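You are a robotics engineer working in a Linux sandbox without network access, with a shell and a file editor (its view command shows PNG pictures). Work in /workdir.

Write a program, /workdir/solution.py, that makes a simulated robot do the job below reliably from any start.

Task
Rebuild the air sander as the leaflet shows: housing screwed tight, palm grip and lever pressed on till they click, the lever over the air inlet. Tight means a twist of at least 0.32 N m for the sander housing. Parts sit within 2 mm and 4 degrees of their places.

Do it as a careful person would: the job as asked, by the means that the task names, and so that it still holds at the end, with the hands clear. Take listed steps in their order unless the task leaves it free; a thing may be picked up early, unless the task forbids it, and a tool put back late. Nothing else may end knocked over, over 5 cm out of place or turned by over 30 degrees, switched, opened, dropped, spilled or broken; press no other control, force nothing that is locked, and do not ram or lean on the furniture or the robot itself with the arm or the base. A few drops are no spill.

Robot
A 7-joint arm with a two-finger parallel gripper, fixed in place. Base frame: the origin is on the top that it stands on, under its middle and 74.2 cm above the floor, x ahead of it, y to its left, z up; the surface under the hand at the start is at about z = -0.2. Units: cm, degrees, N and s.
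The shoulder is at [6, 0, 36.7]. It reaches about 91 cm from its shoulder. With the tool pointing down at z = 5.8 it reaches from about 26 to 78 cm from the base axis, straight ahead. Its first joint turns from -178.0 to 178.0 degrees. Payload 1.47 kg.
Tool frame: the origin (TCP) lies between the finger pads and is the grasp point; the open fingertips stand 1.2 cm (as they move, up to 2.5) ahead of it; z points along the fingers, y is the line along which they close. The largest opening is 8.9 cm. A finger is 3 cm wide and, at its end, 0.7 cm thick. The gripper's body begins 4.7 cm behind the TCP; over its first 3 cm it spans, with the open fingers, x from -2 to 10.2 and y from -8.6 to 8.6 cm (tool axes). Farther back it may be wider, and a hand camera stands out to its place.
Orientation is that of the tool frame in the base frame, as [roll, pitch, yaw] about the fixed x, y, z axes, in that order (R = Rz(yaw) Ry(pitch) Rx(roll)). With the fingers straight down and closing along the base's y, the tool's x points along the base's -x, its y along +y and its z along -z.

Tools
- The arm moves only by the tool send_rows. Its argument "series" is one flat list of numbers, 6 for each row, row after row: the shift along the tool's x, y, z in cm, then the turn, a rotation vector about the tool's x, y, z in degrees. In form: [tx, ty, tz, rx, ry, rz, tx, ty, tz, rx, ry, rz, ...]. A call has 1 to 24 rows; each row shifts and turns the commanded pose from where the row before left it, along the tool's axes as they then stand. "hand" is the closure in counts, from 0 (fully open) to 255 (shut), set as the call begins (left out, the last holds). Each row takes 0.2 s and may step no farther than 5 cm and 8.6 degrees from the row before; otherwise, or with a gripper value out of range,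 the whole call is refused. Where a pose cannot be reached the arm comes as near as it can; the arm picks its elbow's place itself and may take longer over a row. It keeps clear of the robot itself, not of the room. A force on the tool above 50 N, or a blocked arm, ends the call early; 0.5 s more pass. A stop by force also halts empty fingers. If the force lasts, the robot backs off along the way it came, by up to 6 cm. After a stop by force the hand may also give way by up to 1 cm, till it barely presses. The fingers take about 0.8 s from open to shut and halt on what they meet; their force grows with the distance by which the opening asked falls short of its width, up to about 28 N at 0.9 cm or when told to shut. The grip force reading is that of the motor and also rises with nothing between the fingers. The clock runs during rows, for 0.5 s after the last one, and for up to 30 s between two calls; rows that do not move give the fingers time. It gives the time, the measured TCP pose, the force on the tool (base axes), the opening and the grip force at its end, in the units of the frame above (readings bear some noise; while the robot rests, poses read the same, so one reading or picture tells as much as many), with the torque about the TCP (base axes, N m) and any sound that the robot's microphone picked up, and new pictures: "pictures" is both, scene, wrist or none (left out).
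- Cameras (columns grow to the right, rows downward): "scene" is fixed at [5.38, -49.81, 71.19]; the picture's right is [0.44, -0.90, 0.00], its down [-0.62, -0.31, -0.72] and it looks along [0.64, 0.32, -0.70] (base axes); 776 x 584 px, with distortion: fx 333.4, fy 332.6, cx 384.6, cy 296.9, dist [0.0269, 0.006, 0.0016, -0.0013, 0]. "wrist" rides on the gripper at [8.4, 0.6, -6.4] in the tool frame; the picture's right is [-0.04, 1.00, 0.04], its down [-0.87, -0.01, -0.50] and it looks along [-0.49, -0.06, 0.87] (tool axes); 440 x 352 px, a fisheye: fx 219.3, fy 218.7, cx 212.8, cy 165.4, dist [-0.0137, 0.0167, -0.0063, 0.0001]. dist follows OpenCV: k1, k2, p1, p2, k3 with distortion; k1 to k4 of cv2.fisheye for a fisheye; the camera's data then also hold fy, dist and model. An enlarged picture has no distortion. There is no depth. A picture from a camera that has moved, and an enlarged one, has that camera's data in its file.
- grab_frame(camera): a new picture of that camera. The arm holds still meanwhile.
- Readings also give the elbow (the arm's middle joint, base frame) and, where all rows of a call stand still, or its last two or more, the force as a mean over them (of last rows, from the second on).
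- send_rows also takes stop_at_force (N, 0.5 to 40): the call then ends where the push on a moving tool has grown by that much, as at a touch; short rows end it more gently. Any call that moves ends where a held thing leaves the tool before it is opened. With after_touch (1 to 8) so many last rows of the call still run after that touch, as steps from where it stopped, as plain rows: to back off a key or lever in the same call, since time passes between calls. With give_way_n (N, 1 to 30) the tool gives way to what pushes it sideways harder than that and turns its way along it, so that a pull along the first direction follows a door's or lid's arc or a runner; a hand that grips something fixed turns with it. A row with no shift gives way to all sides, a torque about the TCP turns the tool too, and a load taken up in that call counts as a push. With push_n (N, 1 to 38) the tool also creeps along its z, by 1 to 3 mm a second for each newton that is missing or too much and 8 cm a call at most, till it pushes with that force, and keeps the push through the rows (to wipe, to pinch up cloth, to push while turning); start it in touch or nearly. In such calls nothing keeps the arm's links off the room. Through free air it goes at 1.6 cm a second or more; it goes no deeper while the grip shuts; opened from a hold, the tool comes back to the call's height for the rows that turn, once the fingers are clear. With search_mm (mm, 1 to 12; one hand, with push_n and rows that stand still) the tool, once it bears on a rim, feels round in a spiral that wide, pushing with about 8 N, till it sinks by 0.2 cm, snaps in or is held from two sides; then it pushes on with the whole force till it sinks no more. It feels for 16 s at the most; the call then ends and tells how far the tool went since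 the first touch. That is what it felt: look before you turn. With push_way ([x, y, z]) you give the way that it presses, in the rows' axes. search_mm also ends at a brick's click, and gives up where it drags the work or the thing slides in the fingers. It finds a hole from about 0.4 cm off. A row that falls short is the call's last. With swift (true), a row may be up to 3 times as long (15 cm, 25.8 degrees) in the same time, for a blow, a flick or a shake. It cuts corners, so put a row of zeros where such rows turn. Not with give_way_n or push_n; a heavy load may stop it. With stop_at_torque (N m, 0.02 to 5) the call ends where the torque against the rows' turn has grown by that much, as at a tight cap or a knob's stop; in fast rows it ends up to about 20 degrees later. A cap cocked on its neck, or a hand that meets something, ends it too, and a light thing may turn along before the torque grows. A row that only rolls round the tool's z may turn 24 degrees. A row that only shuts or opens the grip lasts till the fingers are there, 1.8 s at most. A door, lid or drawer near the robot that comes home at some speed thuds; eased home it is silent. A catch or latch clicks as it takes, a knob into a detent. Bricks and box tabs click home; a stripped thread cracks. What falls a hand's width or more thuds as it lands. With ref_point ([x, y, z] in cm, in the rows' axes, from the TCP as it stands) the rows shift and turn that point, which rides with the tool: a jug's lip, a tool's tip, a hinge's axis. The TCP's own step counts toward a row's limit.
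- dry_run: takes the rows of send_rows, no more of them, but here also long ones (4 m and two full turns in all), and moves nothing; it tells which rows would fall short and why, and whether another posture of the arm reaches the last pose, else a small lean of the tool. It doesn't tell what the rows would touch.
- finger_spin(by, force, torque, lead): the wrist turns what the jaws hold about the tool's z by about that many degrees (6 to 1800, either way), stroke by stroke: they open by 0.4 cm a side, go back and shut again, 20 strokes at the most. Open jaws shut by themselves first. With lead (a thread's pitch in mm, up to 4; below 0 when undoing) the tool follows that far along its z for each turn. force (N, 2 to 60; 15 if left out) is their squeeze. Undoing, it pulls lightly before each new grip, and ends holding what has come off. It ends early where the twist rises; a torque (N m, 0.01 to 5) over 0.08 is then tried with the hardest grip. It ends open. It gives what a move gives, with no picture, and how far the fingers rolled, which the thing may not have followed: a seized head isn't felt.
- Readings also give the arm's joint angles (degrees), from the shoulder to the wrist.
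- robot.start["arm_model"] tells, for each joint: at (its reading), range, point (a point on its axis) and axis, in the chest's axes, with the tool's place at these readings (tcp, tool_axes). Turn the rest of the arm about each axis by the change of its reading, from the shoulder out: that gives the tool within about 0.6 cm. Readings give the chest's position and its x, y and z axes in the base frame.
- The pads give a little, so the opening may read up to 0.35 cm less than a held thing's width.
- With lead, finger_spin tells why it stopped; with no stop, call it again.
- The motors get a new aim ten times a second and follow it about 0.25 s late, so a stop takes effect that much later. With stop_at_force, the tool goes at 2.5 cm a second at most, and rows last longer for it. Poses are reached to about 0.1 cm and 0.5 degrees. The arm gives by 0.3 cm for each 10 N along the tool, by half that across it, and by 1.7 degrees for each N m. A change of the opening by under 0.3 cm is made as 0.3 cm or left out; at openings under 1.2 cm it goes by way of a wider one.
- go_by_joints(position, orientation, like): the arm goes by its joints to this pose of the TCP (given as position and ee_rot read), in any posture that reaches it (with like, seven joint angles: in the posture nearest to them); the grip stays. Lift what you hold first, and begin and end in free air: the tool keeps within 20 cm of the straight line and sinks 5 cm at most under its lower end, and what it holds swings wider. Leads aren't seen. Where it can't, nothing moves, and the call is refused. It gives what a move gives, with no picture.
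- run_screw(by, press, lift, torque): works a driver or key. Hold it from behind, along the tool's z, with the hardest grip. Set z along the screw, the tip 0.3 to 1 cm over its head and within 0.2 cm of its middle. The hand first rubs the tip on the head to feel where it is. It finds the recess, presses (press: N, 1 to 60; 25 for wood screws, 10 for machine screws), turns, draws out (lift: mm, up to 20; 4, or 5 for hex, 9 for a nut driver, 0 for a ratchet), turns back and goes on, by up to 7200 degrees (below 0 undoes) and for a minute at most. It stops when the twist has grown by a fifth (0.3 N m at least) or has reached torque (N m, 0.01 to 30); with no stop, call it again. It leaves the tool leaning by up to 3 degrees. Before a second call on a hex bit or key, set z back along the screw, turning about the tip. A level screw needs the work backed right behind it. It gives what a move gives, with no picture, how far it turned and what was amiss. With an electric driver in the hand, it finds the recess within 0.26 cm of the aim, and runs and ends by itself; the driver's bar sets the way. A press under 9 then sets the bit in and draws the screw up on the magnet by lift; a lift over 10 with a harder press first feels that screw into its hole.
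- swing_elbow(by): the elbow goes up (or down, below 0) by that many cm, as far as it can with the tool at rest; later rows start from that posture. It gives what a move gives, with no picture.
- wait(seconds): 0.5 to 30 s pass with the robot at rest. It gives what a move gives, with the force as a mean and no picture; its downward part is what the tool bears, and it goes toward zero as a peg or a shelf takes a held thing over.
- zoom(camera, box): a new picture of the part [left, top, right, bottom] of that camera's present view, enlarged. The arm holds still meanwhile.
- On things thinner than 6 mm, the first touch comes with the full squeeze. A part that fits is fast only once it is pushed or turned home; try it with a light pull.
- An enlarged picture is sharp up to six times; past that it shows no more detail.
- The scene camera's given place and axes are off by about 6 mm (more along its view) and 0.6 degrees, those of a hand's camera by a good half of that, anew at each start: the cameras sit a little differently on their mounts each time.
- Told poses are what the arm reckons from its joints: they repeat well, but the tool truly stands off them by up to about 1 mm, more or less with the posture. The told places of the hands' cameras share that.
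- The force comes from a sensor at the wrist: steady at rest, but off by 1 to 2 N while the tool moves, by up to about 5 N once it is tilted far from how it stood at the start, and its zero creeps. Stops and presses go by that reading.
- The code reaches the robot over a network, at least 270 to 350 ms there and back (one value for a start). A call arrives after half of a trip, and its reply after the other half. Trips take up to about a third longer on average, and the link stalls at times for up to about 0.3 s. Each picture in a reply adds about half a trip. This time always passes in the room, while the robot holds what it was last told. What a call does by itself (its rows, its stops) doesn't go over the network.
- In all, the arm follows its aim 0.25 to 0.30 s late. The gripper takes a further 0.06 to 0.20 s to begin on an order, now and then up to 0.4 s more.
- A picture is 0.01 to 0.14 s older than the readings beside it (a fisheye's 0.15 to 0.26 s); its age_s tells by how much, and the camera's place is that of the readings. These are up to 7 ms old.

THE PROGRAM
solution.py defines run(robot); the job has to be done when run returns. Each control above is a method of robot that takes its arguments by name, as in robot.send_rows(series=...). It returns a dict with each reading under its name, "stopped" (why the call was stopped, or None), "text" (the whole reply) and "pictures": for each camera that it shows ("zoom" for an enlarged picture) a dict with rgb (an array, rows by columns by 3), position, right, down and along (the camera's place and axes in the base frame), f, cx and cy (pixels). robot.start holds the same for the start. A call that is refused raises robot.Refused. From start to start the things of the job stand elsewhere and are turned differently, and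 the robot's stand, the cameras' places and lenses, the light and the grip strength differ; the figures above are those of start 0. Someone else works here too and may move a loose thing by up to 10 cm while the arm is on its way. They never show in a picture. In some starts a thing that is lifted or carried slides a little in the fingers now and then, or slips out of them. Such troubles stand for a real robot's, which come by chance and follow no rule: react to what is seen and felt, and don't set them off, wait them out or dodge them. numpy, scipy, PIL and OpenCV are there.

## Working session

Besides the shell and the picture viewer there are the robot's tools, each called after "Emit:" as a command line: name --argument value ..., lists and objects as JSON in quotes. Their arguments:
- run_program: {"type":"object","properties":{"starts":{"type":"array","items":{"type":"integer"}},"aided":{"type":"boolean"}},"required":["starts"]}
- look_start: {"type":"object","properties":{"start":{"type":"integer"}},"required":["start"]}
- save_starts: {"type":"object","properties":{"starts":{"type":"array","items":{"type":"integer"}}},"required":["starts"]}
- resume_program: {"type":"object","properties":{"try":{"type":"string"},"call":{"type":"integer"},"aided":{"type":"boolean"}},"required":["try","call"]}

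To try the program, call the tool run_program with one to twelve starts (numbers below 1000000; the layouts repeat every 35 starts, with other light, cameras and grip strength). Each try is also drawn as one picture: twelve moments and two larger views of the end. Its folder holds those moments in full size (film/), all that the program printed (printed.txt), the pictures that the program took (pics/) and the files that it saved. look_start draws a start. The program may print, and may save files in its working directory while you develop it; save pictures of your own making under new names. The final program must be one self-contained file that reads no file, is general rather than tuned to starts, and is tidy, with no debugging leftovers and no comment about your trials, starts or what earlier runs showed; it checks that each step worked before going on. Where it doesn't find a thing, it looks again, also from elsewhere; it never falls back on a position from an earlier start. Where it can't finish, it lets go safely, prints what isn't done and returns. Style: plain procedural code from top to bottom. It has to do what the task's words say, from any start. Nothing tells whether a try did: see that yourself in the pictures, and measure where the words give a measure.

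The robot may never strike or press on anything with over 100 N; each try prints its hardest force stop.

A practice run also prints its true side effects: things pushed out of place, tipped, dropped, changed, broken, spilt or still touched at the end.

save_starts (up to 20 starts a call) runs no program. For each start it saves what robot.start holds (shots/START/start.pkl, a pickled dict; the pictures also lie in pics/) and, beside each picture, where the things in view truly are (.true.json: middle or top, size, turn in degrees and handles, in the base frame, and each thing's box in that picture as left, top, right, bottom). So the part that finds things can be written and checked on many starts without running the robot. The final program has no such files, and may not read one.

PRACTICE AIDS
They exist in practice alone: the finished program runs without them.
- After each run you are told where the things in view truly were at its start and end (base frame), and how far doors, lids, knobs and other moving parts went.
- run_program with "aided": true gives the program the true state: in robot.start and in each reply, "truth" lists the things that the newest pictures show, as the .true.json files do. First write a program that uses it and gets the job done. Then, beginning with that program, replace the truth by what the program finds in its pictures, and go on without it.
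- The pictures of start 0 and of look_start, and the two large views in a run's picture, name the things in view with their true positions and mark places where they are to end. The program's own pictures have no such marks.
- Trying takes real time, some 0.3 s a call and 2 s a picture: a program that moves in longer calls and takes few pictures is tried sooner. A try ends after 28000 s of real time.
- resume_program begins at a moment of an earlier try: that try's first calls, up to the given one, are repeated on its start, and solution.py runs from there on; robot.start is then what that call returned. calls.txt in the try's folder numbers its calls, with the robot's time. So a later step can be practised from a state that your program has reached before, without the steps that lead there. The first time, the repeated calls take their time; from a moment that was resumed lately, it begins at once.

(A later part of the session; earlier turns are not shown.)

```bash
cd /workdir && ls && wc -l src/*.py && cat src/p0*.py src/p1*.py src/p2*.py
```

```text
build.py
dev
ed.py
last.sh
lg.sh
pics
runs
sheet.py
shots
solution.py
src
start0
v
   47 src/dev.py
   74 src/p0_head.py
  259 src/p1_arm.py
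  235 src/p2_cam.py
  163 src/p3_room.py
  188 src/p4_parts.py
  200 src/p5_handle.py
  331 src/p6_job.py
   28 src/x_collect.py
 1525 total
"""Rebuilds the air sander on its fixture.

Lengths are in cm and angles in degrees. A pose is a 4 x 4 matrix in the base
frame. A part's own frame has its origin in the middle of its underside, with z
up. Part sizes are nominal; their common scale is measured on the fixture.
"""
from collections import namedtuple

import cv2
import numpy as np
from numpy.linalg import inv, norm
from scipy import ndimage
from scipy.optimize import least_squares
from scipy.spatial.transform import Rotation

# A bar has half its length along x, and half its width as its radius; a round part has no length.
# The face is what shows in the part's colour from above, as rings and boxes.
Part = namedtuple("Part", "length radius height colour face")
PARTS = {
    "large bearing": Part(0, 1.206, 0.844, "blue", [(0.69, 1.0)]),
    "lower plate": Part(0, 2.32, 1.48, "grey", [(0.51, 2.32)]),
    "rotor": Part(0, 1.527, 1.82, "black", [(0, 1.53)]),
    "cylinder": Part(0, 2.09, 1.86, "grey", [(1.78, 2.05)]),
    "vane": Part(0.398, 0.144, 1.786, "brown", [(-0.4, 0.4, -0.15, 0.15)]),
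    "holder": Part(7.42, 2.04, 1.015, "warm", [(-7.42, 7.42, -2.04, 2.04)]),
    "upper plate": Part(0, 2.32, 1.2, "warm", [(0.51, 2.32)]),
    "small bearing": Part(0, 1.02, 0.844, "red", [(0.68, 0.82)]),
    "housing": Part(0, 2.698, 7.56, "orange", None),
    "palm grip": Part(0, 2.69, 1.2, "black", [(0.79, 2.69)]),
    "lever": Part(3.5, 0.74, 0.97, "grey", [(-3.4, 3.4, -0.7, 0.7)]),
}

# Heights of a part's underside over the table: where it meets the work, below which it has
# entered, and at home. Then how far up the part the fingertips hold it, and their opening to press.
Seat = namedtuple("Seat", "meets entered home hold astride")
SEATS = {
    "large bearing": Seat(8.69, 8.58, 4.06, 0.15, 1.3),
    "lower plate": Seat(7.6, 7.4, 4.06, 0.3, 3.7),
    "rotor": Seat(8.69, 8.2, 5.28, 0.7, 1.3),
    "cylinder": Seat(7.12, 5.42, 5.28, 0.7, 3.2),
    "vane": Seat(7.12, 6.7, 5.28, 1.06, 1.3),
    "upper plate": Seat(8.69, 7.7, 6.88, 0.3, 2.4),
    "small bearing": Seat(8.69, 8.58, 7.64, 0.15, 1.3),
    "housing": Seat(8.69, 4.3, 3.35, 3.6, 0),
    "palm grip": Seat(10.9, 9.9, 9.12, 0.3, 2.4),
    "lever": Seat(10.9, 10.7, 10.38, 0.2, 0),
}

SHAFT_TOP = 8.69
SOCKET = -1.5  # along the lever, whose thin end is at +x
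VANE_PITCH = 2.79
TIGHT, AMPLY_TIGHT = 0.32, 0.44  # N m

# Where a part that catches is tried next, along and across the fingers' width.
FEELING = [(0, 0), (0.09, 0), (-0.09, 0), (0, 0.08), (0, -0.08)]

# Colour steps across an edge, from outside to inside.
ANY, DARK, LIGHT, SLOT = (0, 0, 0), (-1, -1, -1), (1, 1, 1), (0, -1, -1)
RAMP = (1, 3)
BLUE, RED, WARM, GREY = (-0.7, 0, 0.7), (0.8, -0.5, -0.3), (1, -0.7, -0.3), (1, -1.6, 1)

EDGE_DOUBT = 2.0  # pixels

WIDEST = 8.88
HOVER = 4.5
SURVEY_DISTANCE = 46
LOOK_DISTANCE = 30
ROOM_HEIGHT = 30  # nothing on the table is taken to be taller
ROOM_CELL = 1.0

arm = {}    # the robot, its last readings and the commanded pose
world = {}  # everything that has been measured


# ---------------------------------------------------------------- geometry

def shift(x, y, z):
    pose = np.eye(4)
    pose[:3, 3] = x, y, z
    return pose


def spin(axes, degrees):
    pose = np.eye(4)
    pose[:3, :3] = Rotation.from_euler(axes, degrees, degrees=True).as_matrix()
    return pose


def moved(x):
    """The pose for three shifts and a rotation vector."""
    pose = shift(*x[:3])
    pose[:3, :3] = Rotation.from_rotvec(x[3:6], degrees=True).as_matrix()
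    return pose


def above(pose, height):
    return shift(0, 0, height) @ pose


def carried(pose, points):
    return np.asarray(points) @ pose[:3, :3].T + pose[:3, 3]


def wrap(degrees, period=360):
    return (degrees + period / 2) % period - period / 2


def direction(vector):
    return np.degrees(np.arctan2(vector[..., 1], vector[..., 0]))


def bearing(point):
    """The direction in which a point lies from the arm's first joint."""
    return direction(point - arm["shoulder"])


def reach(point):
    return norm((point - arm["shoulder"])[..., :2], axis=-1)


def heading_of(pose):
    return direction(pose[..., :3, 0])


def lean(pose):
    return np.degrees(np.arccos(np.clip(pose[2, 2], -1, 1)))


def pointing_down(heading, tilt=0, roll=0):
    """Fingers down with the camera's side toward heading; a tilt swings the fingertips that way."""
    return spin("z", heading) @ spin("x", 180 + roll) @ spin("y", tilt)


# ---------------------------------------------------------------- the arm's shape and reach

def fingertip(opening):
    """How far the fingertips stand ahead of the TCP."""
    return np.sqrt(5.5 ** 2 - (opening / 2 - 0.9) ** 2) - 3


def forward(joints):
    """Tool poses, joint axes and points on those axes, for rows of joint angles."""
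    model = arm["model"]
    pose = np.tile(shift(*arm["chest"]), (len(joints), 1, 1))
    axes, points = [], []
    for axis, point, angles in zip(model["axis"], model["point"], (joints - model["at"]).T):
        axes.append(pose[:, :3, :3] @ axis)
        points.append(pose[:, :3, :3] @ point + pose[:, :3, 3])
        turn = Rotation.from_rotvec(np.outer(angles, axis) / norm(axis), degrees=True).as_matrix()
        pose[:, :3, :3] = pose[:, :3, :3] @ turn
        pose[:, :3, 3] = points[-1] - pose[:, :3, :3] @ point
    tool = shift(*model["tcp"])
    tool[:3, :3] = np.transpose(model["tool_axes"])
    return pose @ tool, np.stack(axes, 1), np.stack(points, 1)


def postures(poses, like=None):
    """Joint angles for tool poses, NaN where out of reach. The elbow stays up, or as in like."""
    poses = np.array(poses)
    low, high = np.transpose(arm["model"]["range"]) + [[3], [-3]]
    high[0], low[1], low[3], high[3] = 112, -40, 38, 174
    joints = np.tile([0., 20, 0, 115, 0, 40, 0] if like is None else like, (len(poses), 1))
    if like is None:
        joints[:, 0] = bearing(poses[:, :3, 3] - 25 * poses[:, :3, 2])
        joints[:, 6] = wrap(joints[:, 0] - direction(poses[:, :3, 1]) - 90)
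    for _ in range(30):
        now, axes, points = forward(joints)
        turn = Rotation.from_matrix(poses[:, :3, :3] @ now[:, :3, :3].swapaxes(1, 2))
        error = np.c_[(poses - now)[:, :3, 3] / 30, turn.as_rotvec()]
        rates = np.dstack([np.cross(axes, now[:, None, :3, 3] - points) / 30, axes])
        rates[:, 2] = 0
        pull = np.linalg.solve(rates.swapaxes(1, 2) @ rates + 1e-3 * np.eye(6), error[..., None])
        step = np.degrees(rates @ pull)[..., 0]
        joints += step / np.maximum(1, abs(step).max(1, keepdims=True) / 20)
        joints[:, :6] = np.clip(joints, low, high)[:, :6]
    joints[:, 6] = wrap(joints[:, 6])
    joints[(norm(error, axis=1) > 2e-3) | (abs(joints[:, 6]) > high[6])] = np.nan
    return joints


def hand_balls(opening):
    """Balls (x, y, z, radius) in the tool frame that cover the hand."""
    tip, half = fingertip(opening), opening / 2
    x, y, z = arm["camera"][:3, 3]
    balls = [(0, 0, -10, 4.3), (0, 0, -14.5, 4.8), (0, 0, -19, 5.2), (0, 0, -24, 6),
             (-3.8, 0, -9.3, 2.5), (-3.8, 0, -11.5, 2.5), (5, 0, -10, 3)]
    for side in (-1, 1):
        balls += [(along, side * (half + 0.35), tip - back, 0.35)
                  for along in (-1.15, 0, 1.15) for back in (0.35, 1.6, 3.2)]
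        balls += [(0, side * (half + out), tip - back, size)
                  for out, back, size in ((0.8, 1.8, 0.8), (1.3, 3.8, 1.4), (2.0, 6.0, 1.9))]
        balls += [(0, side * (half + 2.4), -6, 2.4), (0, side * 1.8, -7, 2.6),
                  (x, y + side, z - 0.7, 2.7)]
    return np.array(balls)


def clearance(joints, opening, skip=(), load=()):
    """For rows of joint angles, the least gap between the arm with its load and anything else."""
    gap = np.full(len(joints), -99.0)
    valid = ~np.isnan(joints[:, 0])
    if not valid.any():
        return gap
    poses, _, points = forward(joints[valid])
    balls = np.vstack([hand_balls(opening), *load])
    forearm = np.stack([points[:, 5] + share * (points[:, 3] - points[:, 5])
                        for share in (0, 0.25, 0.5)], 1)
    at = np.hstack([balls[:, :3] @ poses[:, :3, :3].swapaxes(1, 2) + poses[:, None, :3, 3], forearm])
    size = np.r_[balls[:, 3], 6, 6.5, 6.5]
    free = (distance_to_things(at, skip) - size).min(1)
    floor = (at[..., 2] - size).min(1) - world["table"]
    gap[valid] = np.where(floor < 0, floor - 5, free)
    return gap


def distance_to_things(at, skip=()):
    """From points to the bulky things and to the blocks that stand for all the others.

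    A block is x, y, heading, half length, half width, rounding and top.
    """
    x, y, heading, length, width, rounding, top = np.transpose(
        [block for name, group in world["blocks"].items() if name not in skip for block in group])
    local = (at[..., :1] - x + 1j * (at[..., 1:2] - y)) * np.exp(-1j * np.radians(heading))
    beside = np.hypot((abs(local.real) - length).clip(0), (abs(local.imag) - width).clip(0))
    small = np.hypot((beside - rounding).clip(0), (at[..., 2:] - top).clip(0)).min(-1)
    if "room" not in world:
        return np.minimum(small, at[..., 2] - ROOM_HEIGHT)
    cells = np.moveaxis((at - world["floor"][0, 0]) / ROOM_CELL, -1, 0)
    return np.minimum(small, ndimage.map_coordinates(world["room"], cells, order=1, mode="nearest"))


def room_at(poses, opening, skip=()):
    """The clearance at each of some tool poses, for an arm that comes down to it from above."""
    gaps = clearance(postures([*poses, *above(np.array(poses), HOVER)]), opening, skip)
    return gaps.reshape(2, -1).min(0)


# ---------------------------------------------------------------- moving

def note(reply):
    """Keeps the readings of a reply."""
    arm["pose"] = shift(*reply["position"]) @ spin("xyz", reply["ee_rot"])
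    arm["joints"] = np.array(reply["joint angles"], float)
    arm["width"] = reply["width"]
    arm["force"] = np.array(reply["ft_force"], float)
    arm["twist"] = reply["torque"][2]
    arm["steady"] = False
    if "heard" in reply["text"]:
        arm["heard"] += reply["text"].split("heard", 1)[1]
    if "the measured one" in reply["text"] or "out of reach" in reply["text"]:
        arm["aim"] = arm["pose"]
    return reply


def send(rows, **options):
    return note(arm["robot"].send_rows(series=np.ravel(rows).astype(float).tolist(), **options))


def slide(way, step=2.0, **options):
    """Shifts the commanded pose along a straight way. False if something stopped it."""
    start, way = arm["aim"], np.array(way, float)
    count = int(np.clip(np.ceil(norm(way) / step), 1, 24))
    arm["aim"] = shift(*way) @ start
    reply = send([np.r_[way @ start[:3, :3] / count, 0, 0, 0]] * count, **options)
    if reply["stopped"] and arm["aim"] is not arm["pose"]:
        share = (arm["pose"] - start)[:3, 3] @ way / max(way @ way, 1e-6)
        arm["aim"] = shift(*(np.clip(share, 0, 1) * way)) @ start
    return not reply["stopped"]


def rise(height, step=2.0, **options):
    return slide([0, 0, height], step, **options)


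def counts(opening):
    return int(np.clip(round(255 * (1 - opening / WIDEST)), 0, 255))


def set_opening(opening):
    if abs(opening - arm["width"]) > 0.1:
        send(np.zeros((2, 6)), hand=counts(opening))


def swing(goal, joints, splits=2):
    """A move by the joints, in halves if the robot finds no way in one go. True if it arrived."""
    angles = Rotation.from_matrix(goal[:3, :3]).as_euler("xyz", degrees=True)
    try:
        reply = arm["robot"].go_by_joints(position=goal[:3, 3].tolist(), orientation=angles.tolist(),
                                          like=joints.tolist())
    except arm["robot"].Refused:
        halfway = (arm["joints"] + joints) / 2
        return (splits > 0 and swing(forward(halfway[None])[0][0], halfway, splits - 1)
                and swing(goal, joints, splits - 1))
    arm["aim"] = goal
    return not note(reply)["stopped"]


def drawn_back(pose, height):
    """A pose raised to at least that height and drawn toward the middle of the arm's range."""
    place = pose[:3, 3]
    up = max(0, world["table"] + height - place[2])
    outward = np.clip(np.clip(reach(place), 32, 62) - reach(place), -0.6 * up, 0.6 * up)
    return shift(*carried(spin("z", bearing(place)), [outward, 0, up])) @ pose


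def travel(goal, skip=()):
    """Goes through free air to a pose, by the lowest way that is clear. True if it arrived."""
    start, last = arm["joints"], postures([goal])[0]
    ends = clearance(np.array([start, last]), arm["width"], skip, arm["load"])
    wanted = min(2.0, ends.min() - 0.2)
    routes = []
    for height in (0, 9, 14, 19, 26, 36, 48, 56):
        out, back = drawn_back(arm["pose"], height), drawn_back(goal, height)
        stops = np.array([start, postures([out], start)[0], postures([back])[0], last])
        stops = stops[~np.isnan(stops[:, 0]) | [False, False, False, True]]
        path = np.vstack([np.linspace(a, b, 30) for a, b in zip(stops, stops[1:])])
        sink = min(arm["pose"][2, 3], goal[2, 3]) - forward(np.nan_to_num(path))[0][:, 2, 3].min()
        gap = clearance(path, arm["width"], skip, arm["load"]).min()
        routes.append((min(gap, wanted) - 0.01 * (sink > 1), -height, stops))
        if routes[-1][0] >= wanted:
            break
    gap, _, stops = max(routes, key=lambda route: route[:2])
    log("travel", goal[:3, 3], "ends", ends, "gap", gap, "via", -_)  #D
    if gap < min(0, ends[0] - 0.3):
        return False
    for a, b in zip(stops, stops[1:]):
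        pieces = int(np.ceil((abs(b - a) / [40, 50, 40, 70, 60, 60, 140]).max()))
        for joints in np.linspace(a, b, pieces + 1)[1:]:
            if min(abs(joints - arm["joints"]).max(), abs(joints - last).max()) > 1:
                if not swing(forward(joints[None])[0][0], joints):
                    return False
    return swing(goal, last)


# ---------------------------------------------------------------- pictures

def as_view(picture):
    """A picture with the told pose of its camera."""
    told = shift(*picture["position"])
    told[:3, :3] = np.transpose([picture["right"], picture["down"], picture["along"]])
    soft = cv2.GaussianBlur(picture["rgb"].astype("f"), (0, 0), 0.8)
    return dict(picture, told=told, soft=soft, grain=np.median(abs(np.diff(soft, axis=0))) + 0.1)


def eye(view):
    return view["told"] @ world["mount"]


def pixels(view, points):
    """Where points that are given in the camera's frame show in its picture."""
    flat, depth = points[..., :2], points[..., 2:]
    if view.get("model") == "fisheye":
        aside = norm(flat, axis=-1, keepdims=True) + 1e-9
        angle = np.arctan2(aside, depth)
        bent = angle * np.polyval([*view["dist"][::-1], 1], np.minimum(angle, 1.3) ** 2)
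        return flat / aside * bent * [view["f"], view["fy"]] + [view["cx"], view["cy"]]
    return flat / np.maximum(depth, 1e-3) * view["f"] + [view["cx"], view["cy"]]


def sample(view, points, image=None):
    """The picture's colours at a grid of points in the base frame; 0 outside of it."""
    at = pixels(view, carried(inv(eye(view)), points)).astype("f")
    return cv2.remap(view["soft"] if image is None else image, at, None, cv2.INTER_LINEAR)


def settle():
    if not arm["steady"]:
        note(arm["robot"].wait(seconds=0.5))
        arm["steady"] = True


def whole_view():
    settle()
    return as_view(arm["robot"].grab_frame(camera="wrist")["pictures"]["wrist"])


def close_view(point, radius):
    """An enlarged picture of what lies within a radius of a point."""
    settle()
    lens = arm["lens"]
    size = np.array(lens["rgb"].shape[1::-1])
    seen = carried(inv(arm["pose"] @ arm["camera"] @ world["mount"]), point)
    half = np.clip(lens["f"] * np.arctan2(radius, norm(seen)), 30, size.min() / 2)
    middle = np.clip(pixels(lens, seen), half, size - half)
    box = np.r_[middle - half, middle + half].tolist()
    return as_view(arm["robot"].zoom(camera="wrist", box=box)["pictures"]["zoom"])


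def look_down_on(point, distance, apart=0):
    """Brings the camera as steeply over a point as it can, at least so far from where it is."""
    set_opening(WIDEST)
    camera = pointing_down(0, 18) @ shift(*-arm["camera"][:3, 3])
    poses = np.array([shift(*point) @ spin("z", bearing(point)) @ spin("y", slant) @ spin("z", turn)
                      @ shift(0, 0, distance) @ camera
                      for slant in (0, -12, 12, -24, 24, -36, 36, -48)
                      for turn in (0, 45, -45, 90, -90, 135, -135, 165, -165)])
    poses = poses[norm(((poses - arm["pose"]) @ arm["camera"])[:, :3, 3], axis=1) >= apart]
    gaps = clearance(postures(poses), arm["width"])
    return any(travel(pose) for pose in poses[gaps > 1.5][:3])


def table_grid(middle, half, cell):
    """Level points around a point, with rows along y and columns along x."""
    steps = np.arange(-round(half / cell), round(half / cell) + 1) * cell
    x, y = np.meshgrid(steps, steps)
    return np.dstack([x, y, 0 * x]) + middle


def ramp(value, low, high):
    return np.clip((value - low) / (high - low), 0, 1).astype("f")


def tones(rgb):
    """Redness, blueness and brightness, as logarithms."""
    red, green, blue = np.moveaxis(np.log(rgb + 10.0), -1, 0)
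    return red - green, blue - green, green


def colours(view):
    """How well each pixel matches each colour class, judged against the table's green."""
    if "colours" not in view:
        red, blue, light = tones(view["soft"])
        green = (red < -0.1) & (blue < 0) & (red + blue < -0.25)
        if green.mean() > 0.1:
            world["green"] = [np.median(tone[green]) for tone in (red, blue, light)]
        r, b, level = world["green"]
        like = (red * r + blue * b) / (r * r + b * b)
        unlike = abs(red * b - blue * r) / (r * r + b * b)
        table = ramp(like, 0.4, 0.7) * ramp(unlike / np.maximum(like, 1), 0.6, 0.35)
        warm = ramp(red - blue, 0.25, 0.5) * ramp(red, -0.15, -0.03)
        cold = ramp(blue - red, 0.2, 0.4) * ramp(blue, 0, 0.15)
        plain = (1 - table) * (1 - warm) * (1 - cold)
        dark = ramp(light - level, -0.5, -0.75)
        view["colours"] = dict(
            table=table, warm=warm, blue=cold, black=plain * dark, grey=plain * (1 - dark),
            red=ramp(red, 0.05, 0.3) * ramp(blue, -0.45, -0.25), orange=warm * ramp(red, 0.3, 0.45),
            brown=ramp(red, 0.35, 0.5), any=1 - table)
    return view["colours"]


def lumps(mask):
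    """The connected pieces of a mask, the largest first."""
    labels, _ = ndimage.label(mask)
    return [labels == i + 1 for i in np.argsort(-np.bincount(labels.ravel())[1:])[:40]]


def hull_of(mask, corners=None):
    """The filled convex hull of a mask, or of some corners in a mask of that shape."""
    corners = np.argwhere(mask)[:, ::-1] if corners is None else corners
    hull = cv2.convexHull(corners.round().astype(np.int32))
    return cv2.fillConvexPoly(np.zeros(mask.shape[:2], np.uint8), hull, 1) > 0


def covered(view, points):
    """The pixels that the hull of some points covers."""
    return hull_of(view["rgb"], pixels(view, carried(inv(eye(view)), points)))


def outside(shapes, pose, points, camera):
    """How far level points lie outside of some posed shapes, as they show from a camera's place.

    A shape is a ring (inner, outer), a box (left, right, near, far) or the corners of a solid.
    """
    ways = carried(spin("z", heading_of(pose) + 7.5), circle(1, 0, count=24)[:, :3]).T
    away, gaps = norm(points, axis=-1), []
    for shape in shapes:
        if len(shape) == 2:
            gaps.append(np.maximum(shape[0] - away, away - shape[1]))
            continue
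        solid = carried(pose, shape if len(shape) > 4 else [(x, y, 0) for x in shape[:2] for y in shape[2:]])
        shadow = camera + (solid - camera) * camera[2] / (camera[2] - solid[:, 2:])
        gaps.append((points @ ways - (shadow @ ways).max(0)).max(-1))
    return np.min(gaps, 0)


def mean_over(image, kernel):
    return cv2.filter2D(image, -1, kernel / kernel.sum(), borderType=cv2.BORDER_CONSTANT)


def best_match(view, grid, colour, shapes, headings, allowed=1):
    """The score and the pose of the place on a grid where a coloured shape shows best."""
    cell = grid[0, 1, 0] - grid[0, 0, 0]
    camera = (eye(view)[:3, 3] - grid.mean((0, 1))) / world["scale"]
    match, other, table = (sample(view, grid, image) for image in (
        colours(view)[colour], 1 - colours(view)[colour], colours(view)["table"]))
    around = table_grid(0, 1.2 * max(np.abs(shape).max() for shape in shapes) + 1.6, cell / world["scale"])

    def matched(heading):
        away = outside(shapes, spin("z", heading), around, camera)
        score = mean_over(match, ramp(away, cell / 2, -cell / 2)) * allowed
        score *= mean_over(other, abs(away - 0.35) < 0.25) ** 2
        score *= ramp(mean_over(table, abs(away - 1.2) < 0.3), -0.3, 0.7)
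        return score.max(), heading, score.argmax()

    best = max(map(matched, headings))
    if len(headings) > 1:
        best = max(map(matched, best[1] + np.arange(-4.5, 5, 1.5)))
    return best[0], shift(*grid.reshape(-1, 3)[best[2]]) @ spin("z", best[1])


# ---------------------------------------------------------------- fitting shapes to pictures

def circle(radius, height, contrast=(0, 0, 0), arc=(0, 360), count=48):
    """An outline: rows of point, tangent and the colour step to look for (zeros: any)."""
    angle = np.radians(np.linspace(*arc, 2 * count + 1)[1::2])
    x, y, zero = np.cos(angle), np.sin(angle), 0 * angle
    return np.c_[radius * x, radius * y, zero + height, -y, x, zero, np.tile(contrast, (count, 1))]


def line(start, end, contrast=(0, 0, 0), count=8):
    """A straight outline; the colour step is from its right side to its left."""
    points = np.linspace(start, end, count + 2)[1:-1]
    return np.c_[points, np.tile([*np.subtract(end, start), *contrast], (count, 1))]


def strip(profile, half_width, contrast):
    """The outlines around a strip that follows a profile of x and z."""
    rim = [(x, -half_width, z) for x, z in profile] + [(x, half_width, z) for x, z in profile[::-1]]
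    return [line(a, b, contrast, 12) for a, b in zip(rim, rim[1:] + rim[:1])]


def find_edges(view, outline, pose, span):
    """Looks across an outline, posed in the camera's frame, for the nearest strong edges."""
    at = pixels(view, carried(pose, outline[:, :3]))
    along = pixels(view, carried(pose, outline[:, :3] + 1e-3 * outline[:, 3:6])) - at
    along /= norm(along, axis=1, keepdims=True) + 1e-12
    normal, steps = along[:, ::-1] * [-1, 1], np.arange(-span - 1, span + 1.01, 0.5)
    across = at[:, None] + normal[:, None] * steps[:, None]
    band = np.mean([cv2.remap(view["soft"], (across + aside * along[:, None]).astype("f"), None,
                              cv2.INTER_CUBIC, borderMode=cv2.BORDER_REPLICATE)
                    for aside in (-4, -2, 0, 2, 4)], 0)
    change, contrast = band[:, :-2] - band[:, 2:], outline[:, None, 6:]
    size = norm(contrast, axis=2)
    slope = np.where(size > 0, (change * contrast).sum(2) / (size + 1e-9), 0.7 * norm(change, axis=2))
    peaks = slope * (slope == ndimage.maximum_filter1d(slope, 3))
    best = np.argmax(peaks[:, 1:-1] * np.exp(-0.5 * (steps[2:-2] / span) ** 2), 1)
    before, peak, after = (slope[np.arange(len(at)), best + i] for i in range(3))
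    nudge = np.clip(0.5 * (before - after) / np.minimum(before - 2 * peak + after, -1e-6), -1, 1)
    inside = ((at > 3) & (at < np.array(view["rgb"].shape[1::-1]) - 4)).all(1)
    weight = inside * ramp(peak / view["grain"], *RAMP) * (peak >= np.maximum(before, after))
    return at + (steps[best + 2] + 0.5 * nudge)[:, None] * normal, normal, weight


def fit_edges(views, outlines, posed, x, spans, spread):
    """Adjusts x till the outlines, at posed(x, view) in each camera's frame, lie on edges.

    Gives x and, for each point of the outlines, whether an edge was found there.
    """
    first = x = np.array(x, float)

    def gaps(x):
        return np.concatenate([
            ((pixels(view, carried(posed(x, view), outline[:, :3])) - at) * normal).sum(1)
            for view, outline, (at, normal, _) in zip(views, outlines, edges)])

    for span in spans:
        edges = [find_edges(view, outline, posed(x, view), span)
                 for view, outline in zip(views, outlines)]
        seen = np.concatenate([found[2] for found in edges])
        gap = gaps(x)
        rates = np.transpose([(gaps(x + 0.01 * way) - gap) / 0.01 for way in np.diag(spread)])
        step = np.zeros(len(x))
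        for tolerance in np.geomspace(span, max(0.5, span / 5), 6):
            trusted = rates.T * seen / (1 + ((gap + rates @ step) / tolerance) ** 2) / EDGE_DOUBT ** 2
            step = np.linalg.solve(trusted @ rates + np.eye(len(x)), (first - x) / spread - trusted @ gap)
        x = x + step * spread
    return x, (seen > 0.2) & (abs(gaps(x)) < 1.5)
```

```bash
cd /workdir && cat src/p3*.py src/p4*.py
```

```text
# ---------------------------------------------------------------- the fixture and the room

def spot_fixture(view, around):
    """The place of a yellow ring on a blue plate with bare table around it, or None."""
    grid = table_grid([*around[:2], world["table"] + 0.7], 48, 0.2)
    away = norm(table_grid(0, 10, 0.2), axis=-1)
    blue, warm, table = (sample(view, grid, colours(view)[name]) for name in ("blue", "warm", "table"))
    score = mean_over(1 - table, away < 6) * ramp(mean_over(blue, abs(away - 5) < 1), 0, 0.4)
    score *= mean_over(1 - blue, away < 3.6) * ramp(mean_over(warm, abs(away - 3.4) < 0.6), 0, 0.2)
    score *= ramp(mean_over(table, away > 9), 0.2, 0.6) * (abs(reach(grid) - 52) < 26)
    log("fixture", grid.reshape(-1, 3)[score.argmax()], score.max())  #D
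    return grid.reshape(-1, 3)[score.argmax()] - [0, 0, 0.7] if score.max() > 0.4 else None


def find_fixture(scene):
    """Looks first where the room's camera is aimed, then to both sides of that."""
    aim = scene["position"] - scene["along"] * scene["position"][2] / scene["along"][2]
    for side in (0, 40, -40, 80, -80, 20, -20):
        way = spin("z", np.clip(bearing(aim) + side, -80, 80))
        place = carried(shift(*arm["shoulder"][:2], 0) @ way, [52, 0, 0])
        for _ in range(2):
            seen = place is not None and look_down_on(place, SURVEY_DISTANCE)
            place = spot_fixture(whole_view(), place) if seen else None
        if place is not None:
            return place
    return None


def survey(middle):
    """Wide and enlarged pictures from above a point and from a ring around it."""
    ring = carried(shift(*middle) @ spin("z", bearing(middle) - 30), circle(29, 0, count=6)[:, :3])
    wide, close = [], []
    for point in [*ring, middle]:
        if look_down_on(point, SURVEY_DISTANCE) or look_down_on(point, SURVEY_DISTANCE + 10):
            wide.append(whole_view())
            close.append((close_view(point, 21), point, 22))
    return wide, close


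def fixture_outline(view, foot):
    """The edges of the shaft's tip, the flange and the yellow pad that a view can show."""
    sight = foot - eye(view)[:3, 3]
    far, aside = direction(sight), norm(sight[:2])
    half = 180 - np.degrees(np.arccos(min(1, 2.4 / aside)))
    bright, yellow = (0.33, 0.33, 0.33), (0.5, 0.5, -1)
    edges = [circle(2.36, 3.94, bright, (far - half, far + half)), circle(0.464, 8.59, count=36),
             circle(3.54, 0.69, yellow, (far + 100, far + 260) if aside > 3 else (0, 360))]
    if aside > 3:
        edges.append(circle(2.35, 3.38, bright, (far + half + 10, far + 350 - half), 30))
    return np.vstack(edges)


def measure_fixture(guess):
    """Finds the fixture's place and scale, and how the camera truly sits on the hand."""
    over = shift(*-arm["camera"][:2, 3], 0)
    steep, slanted = [], []
    for turn, height, offset in ((0, 26, over), (-120, 15.5, over), (-120, 14.5, None), (0, 14.5, None),
                                 (0, 15.5, over), (120, 24, over), (120, 15.5, over), (120, 14.5, None)):
        pose = above(shift(*guess), height) @ pointing_down(bearing(guess) + turn)
        if travel(pose if offset is None else pose @ offset):
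            view = close_view(guess + [0, 0, 4], 4.2)
            (slanted if offset is None else steep).append(view)
    if len(steep) < 3 or not slanted:
        return False
    return fit_fixture(steep, slanted, guess)


def mounted(x):
    """The camera's true pose against its told one, for a shift across the tool and a turn."""
    return moved(np.r_[[x[0], x[1], 0] @ arm["camera"][:3, :3], x[2:5]])


def spot_pad(view, guess):
    """The pixels of the yellow pad's rim, in a view from above."""
    grid, radii = table_grid(guess + [0, 0, 0.7], 6, 0.06), np.arange(3.1, 4.3, 0.06)
    warm, away = sample(view, grid, colours(view)["warm"]), norm(table_grid(0, 4.4, 0.06), axis=-1)
    scores = np.array([mean_over(warm, abs(away - radius + 0.1) < 0.1)
                       - mean_over(warm, abs(away - radius - 0.1) < 0.1) for radius in radii])
    size, row, column = np.unravel_index(scores.argmax(), scores.shape)
    return pixels(view, carried(inv(eye(view)), circle(radii[size], 0)[:, :3] + grid[row, column]))


def fit_fixture(steep, slanted, guess):
    """Fits the camera's mount and the fixture's place and scale: first to the pad, then to all edges."""
    def posed(x, view):
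        return inv(view["told"] @ mounted(x)) @ shift(*x[5:8]) @ np.diag([x[8], x[8], x[8], 1])

    def gaps(x):
        return np.ravel([pixels(view, carried(posed(x, view), circle(3.54, 0.69)[:, :3])) - rim
                         for view, rim in zip(steep, rims)])

    rims, views = [spot_pad(view, guess) for view in steep], steep + slanted
    first, spread = np.r_[np.zeros(5), guess, 1.05], np.r_[[0.3] * 5, 2, 2, 1, 0.05]
    x = least_squares(lambda x: np.r_[gaps(x) / 10, (x - first) / spread], first, x_scale="jac").x
    log("coarse", x, abs(gaps(x)).mean())  #D
    x, found = fit_edges(views, [fixture_outline(view, x[5:8]) for view in views], posed, x,
                         (14, 10, 7, 5, 3, 2, 2), spread)
    log("fine", x, found.mean())  #D
    if found.mean() > 0.6:
        world.update(mount=mounted(x), foot=x[5:8], table=x[7], scale=x[8])
    return found.mean() > 0.6


def on_shaft(height, heading=0.0):
    """The pose on the shaft's axis at a nominal height over the table."""
    return above(shift(*world["foot"]), height * world["scale"]) @ spin("z", heading)


def touch_shaft():
    """Ties the heights in the pictures to the fingertips, by a light touch on the shaft's tip."""
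    tip = above(on_shaft(SHAFT_TOP), fingertip(0)) @ pointing_down(bearing(world["foot"]))
    set_opening(0)
    if not travel(above(tip, 2), ["fixture"]):
        return False
    touched = not rise(-3.5, 0.2, stop_at_force=3)
    settle()
    error = arm["pose"][2, 3] - tip[2, 3]
    log("touch", error, arm["force"])  #D
    rise(4)
    set_opening(WIDEST)
    world["mount"] = shift(*-error * arm["camera"][2, :3]) @ world["mount"]
    world["foot"][2] = world["table"] = world["table"] + error
    return touched


def map_room(views):
    """Maps the bulky things: space is free where some picture shows the table through it."""
    floor = table_grid(world["foot"], 66, ROOM_CELL)
    levels = np.arange(0, ROOM_HEIGHT + 15, ROOM_CELL)[:, None, None]
    cells = np.vstack([floor + [0, 0, level] for level in levels.ravel()])
    free = np.any([sample(view, cells, cv2.erode(colours(view)["table"], None)) > 0.5
                   for view in views], 0).reshape(-1, *floor.shape[:2]) | (levels > ROOM_HEIGHT)
    away = (floor - world["foot"])[..., :2]
    taken = hull_of(lumps(free[0])[0]) & ~free[0] & (reach(floor) > 27) & (norm(away, axis=-1) > 9)
    solid = levels < np.zeros(taken.shape)
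    for rank, lump in enumerate(lumps(ndimage.binary_opening(taken))):
        thing = ndimage.binary_dilation(hull_of(lump), iterations=4) & ~free
        if rank == 0:
            # The largest is the leaflet, which leans back from its front edge.
            ways = circle(1, 0, count=360)[:, :2]
            front = (away[lump] @ ways.T).min(0)
            solid |= thing & (levels < 2.2 * (away @ ways[front.argmax()] - front.max() + 0.5))
        elif thing[:round(12 / ROOM_CELL)].all(0).any():
            solid |= thing
    world["room"] = (ndimage.distance_transform_edt(~solid.T) - 0.3) * ROOM_CELL
    world.update(floor=floor, bare=free[0])


def block_fixture(radius, top):
    """Lets the work on the fixture count as a post of that nominal size."""
    x, y, z = on_shaft(top)[:3, 3]
    world["blocks"]["fixture"] = [(x, y, 0, 0, 0, radius * world["scale"], z)]


def block_plate(view):
    """Lets the fixture's plate and its clamps count as blocks."""
    _, pose = best_match(view, table_grid(world["foot"], 11, 0.2), "any", [(-6.7, 6.7, -4.7, 4.7)],
                         range(0, 180, 3))
    world["blocks"]["plate"] = [
        (*world["foot"][:2], heading_of(pose), length, width, 0, world["table"] + top)
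        for length, width, top in world["scale"] * np.array([(6.5, 4.5, 1.1), (5.6, 2.5, 2.2)])]


# ---------------------------------------------------------------- finding and measuring parts

def sized(pose):
    """A pose that also brings nominal sizes to their true scale."""
    return pose @ np.diag([world["scale"]] * 3 + [1])


def middle_of(name, pose):
    return carried(sized(pose), [0, 0, PARTS[name].height / 2])


def drum(radius, bottom, top):
    """The corners of an upright cylinder."""
    return np.vstack([circle(radius, height, count=12)[:, :3] for height in (bottom, top)])


def corners(name):
    """Points that span a part's body, then those of the housing's inlet."""
    length, radius, height = PARTS[name][:3]
    rim = circle(radius, 0, count=12)[:, :3]
    if length:
        rim = np.array([(x, y, 0) for x in np.linspace(-length, length, 6) for y in (-radius, radius)])
    extra = [(5.9, 0, 4.5), (3, -1, 5.5), (3, 1, 3.5)] if name == "housing" else []
    return np.array([*rim, *(rim + [0, 0, height]), *extra])


def remember(name, pose):
    """Keeps a part's pose, and blocks that cover it."""
    world["parts"][name], world["blocks"][name] = pose, []
    points = carried(sized(pose), corners(name))
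    disc = not PARTS[name].length and abs(pose[2, 2]) > 0.9
    for group, rounded in ((points[:24], disc), (points[24:], False))[:1 + (name == "housing")]:
        middle, size, heading = cv2.minAreaRect(group[:, :2].astype("f"))
        shape = (0, 0, 0.52 * max(size)) if rounded else (size[0] / 2, size[1] / 2, 0)
        top = group[:, 2].max() + 1.2 * (name == "holder")
        world["blocks"][name].append((*middle, heading, *shape, top))


def stances(name):
    """The ways a part may rest: its pose on the table, and the level and shape of what shows."""
    _, radius, height, _, face = PARTS[name]
    if name != "housing":
        return [(np.eye(4), height, face)]
    inlet = carried(shift(0, 0, 4.4) @ spin("y", 90), drum(0.865, 2.5, 3.9))
    rests = [shift(-3.3, 0, radius) @ spin("y", 90) @ spin("z", roll) for roll in (-67, 67)]
    return [(rest, radius, [carried(above(rest, -radius), solid)
                            for solid in (drum(radius, 0, 5.75), drum(2.2, 5, 6.5), drum(0.74, 6, 6.9), inlet)])
            for rest in (np.eye(4), *rests)]


def spot(name, view, middle, half):
    """The score and the rough pose of what looks most like a part, around a point in a view."""
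    best = 0.0, None
    for rest, level, shapes in stances(name):
        round_face = all(len(shape) == 2 for shape in shapes)
        headings = [0] if round_face else range(0, 180 if len(shapes) == 1 else 360, 10)
        cell = 0.125 if round_face or abs(np.hstack(shapes)).max() < 2 else 0.25
        grid = table_grid([*middle[:2], world["table"] + level * world["scale"]], half, cell)
        off_shaft = norm((grid - world["foot"])[..., :2], axis=-1) > 3.5
        score, pose = best_match(view, grid, PARTS[name].colour, shapes, headings, off_shaft)
        if score > best[0]:
            best = score, sized(pose) @ above(rest, -level) @ inv(sized(np.eye(4)))
    return best


def take_stock(views):
    """Notes where the loose parts show clearly, in some views with their middles and half widths."""
    for name in world["loose"]:
        score, pose = max((spot(name, *view) for view in views), key=lambda found: found[0])
        if score > 0.55:
            remember(name, pose)


def outline(name, camera):
    """The edges of a part that show from a place in its own frame."""
    length, radius, height, colour, face = PARTS[name]
    front, back = direction(camera) + np.array([[-60, 60], [95, 265]])
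    steep = norm(camera[:2]) < 0.25 * camera[2]
    far_side, near_count = ((0, 360), 0) if steep else (back, 24)
    if "bearing" in name:
        seal = np.array(BLUE if colour == "blue" else RED)
        edges = [circle(face[0][1] - 0.005, height, seal), circle(0.69, height, -seal)]
    elif name == "lower plate":
        edges = [circle(0.53, 1.165), circle(2.316, 1.42, GREY)]
    elif name == "upper plate":
        edges = [circle(2.31, 1.07, WARM, far_side), circle(0.54, 0.7, count=32),
                 circle(1.125, 1.12, ANY, front, 16), circle(2.315, -0.12, ANY, front, near_count)]
    elif name == "cylinder":
        edges = [circle(2.057, 1.826, GREY), circle(1.722, 1.826, np.negative(GREY))]
        edges[1][:, 0] += 0.12
    elif name == "palm grip":
        edges = [circle(0.797, height, count=32), circle(2.7, 0.04, DARK, front, near_count),
                 circle(*((2.72, 0.49) if steep else (2.61, 0.97)), DARK, far_side, 32)]
    elif name == "rotor":
        edges = [circle(0.502, 1.81, count=30), circle(radius, 0, DARK, front, near_count)]
        for slot in range(0, 360, 72):
            rim = carried(spin("z", slot) @ shift(0, 0, 1.8),
                          [(1.5, 0.18, 0), (0.67, 0.18, 0), (0.67, -0.18, 0), (1.5, -0.18, 0)])
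            edges += [line(a, b, SLOT, count) for a, b, count in zip(rim, rim[1:], (8, 3, 8))]
            edges.append(circle(1.522, height, ANY, (slot + 14, slot + 58), 6))
    elif name == "housing":
        edges = [circle(0.739, 6.87), circle(radius, -0.06, WARM, front, near_count),
                 circle(radius, 5.73, WARM, far_side)]
        edges += strip([(2.85, 4.4), (3.8, 4.4)], 0.865, WARM)[::2]
        edges += strip([(4.7, 4.4), (5.8, 4.4)], 0.4, WARM)[::2]
    elif name == "lever":
        edges = strip([(-3.19, 0.945), (-0.2, 0.92), (3.49, 0.13)], 0.725, GREY)
        edges += [line((x, -y, 0.895), (x, y, 0.895), LIGHT, 12) for x, y in ((-0.234, 0.7), (-0.18, -0.7))]
    else:
        edges = strip([(-length, height), (0, height), (length, height)], radius,
                      WARM if name == "holder" else ANY)
    return np.vstack(edges)


def measure(name, views, guess, spread, turns=(0,), spans=(14, 9, 5, 3, 2)):
    """Fits a part's edges to some views. Gives the share of them that was found, and its pose.

    The told places of later views may be a little off against the first.
    """
    def posed(x, view):
        return sized(inv(eye(view)) @ shift(*x[6:] * (view is not views[0]), 0) @ first @ moved(x))

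    best = 0.0, guess
    for turn in turns:
        first = guess @ spin("z", turn)
        outlines = [outline(name, carried(inv(first), eye(view)[:3, 3])) for view in views]
        x, found = fit_edges(views, outlines, posed, np.zeros(8), spans, np.r_[spread, 0.03, 0.03])
        share = found.mean() - min(0.15, 0.01 * norm(x[3:5])) - (norm(x[:3]) > 3)
        if share > best[0]:
            best = share, first @ moved(x)
    _fit(views, name, guess, best)  #D
    return best


def part_view(name, pose):
    length, radius, height = PARTS[name][:3]
    return close_view(middle_of(name, pose), 1.1 * max(length, radius, 0.7 * height) + 1)


def inspect(name, place):
    """Looks for a part around a place, and measures it from two sides. Its pose, or None."""
    if not look_down_on(place, LOOK_DISTANCE):
        return None
    wide = close_view(place, 14)
    take_stock([(wide, place, 14)])
    score, pose = spot(name, wide, place, 14)
    log("spot", name, score)  #D
    if score < 0.25:
        return None
    if norm((middle_of(name, pose) - place)[:2]) > 4:
        look_down_on(middle_of(name, pose), LOOK_DISTANCE)
    views = world["views"] = [part_view(name, pose)]
    if lean(pose) > 45:
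        score, pose = spot(name, views[0], middle_of(name, pose), 9)
        return pose if score > 0.45 else None
    if look_down_on(middle_of(name, pose), LOOK_DISTANCE, apart=10):
        views.append(part_view(name, pose))
    turns = {"rotor": range(0, 72, 12), "cylinder": range(0, 360, 45), "lever": (0, 180)}
    found, pose = measure(name, views, pose, (0.3, 0.3, 0.08, 1, 1, 30), turns.get(name, (0,)))
    log("inspect", name, found, pose[:3, 3] - [0, 0, world["table"]], lean(pose), _err(name, pose))  #D
    if lean(pose) < 6 and pose[2, 3] < world["table"] + 0.5:
        pose = shift(*middle_of(name, pose)[:2], world["table"]) @ spin("z", heading_of(pose))
    return pose if found > 0.45 and score + found > 1.1 else None


def locate(name):
    """Finds a part: first where it was last seen, then all over the table. Its pose, or None."""
    last = middle_of(name, world["parts"].get(name, on_shaft(0)))
    leads = [(1.0, last)] if name in world["parts"] else []
    points = world["floor"][2::22, 2::22][hull_of(world["bare"])[2::22, 2::22]]
    points = sorted(points[abs(reach(points) - 52) < 36], key=lambda point: -norm(point - last))
    while leads or points:
        leads.sort(key=lambda lead: lead[0])
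        if leads and (leads[-1][0] > 0.55 or not points):
            pose = inspect(name, np.r_[leads.pop()[1][:2], world["table"] + 1])
            if pose is not None:
                remember(name, pose)
                return pose
            continue
        point = points.pop()
        log("EV s")  #D
        if look_down_on(point, SURVEY_DISTANCE):
            score, pose = spot(name, close_view(point, 21), point, 22)
            if score > 0.3:
                leads.append((score, middle_of(name, pose)))
    return None
```

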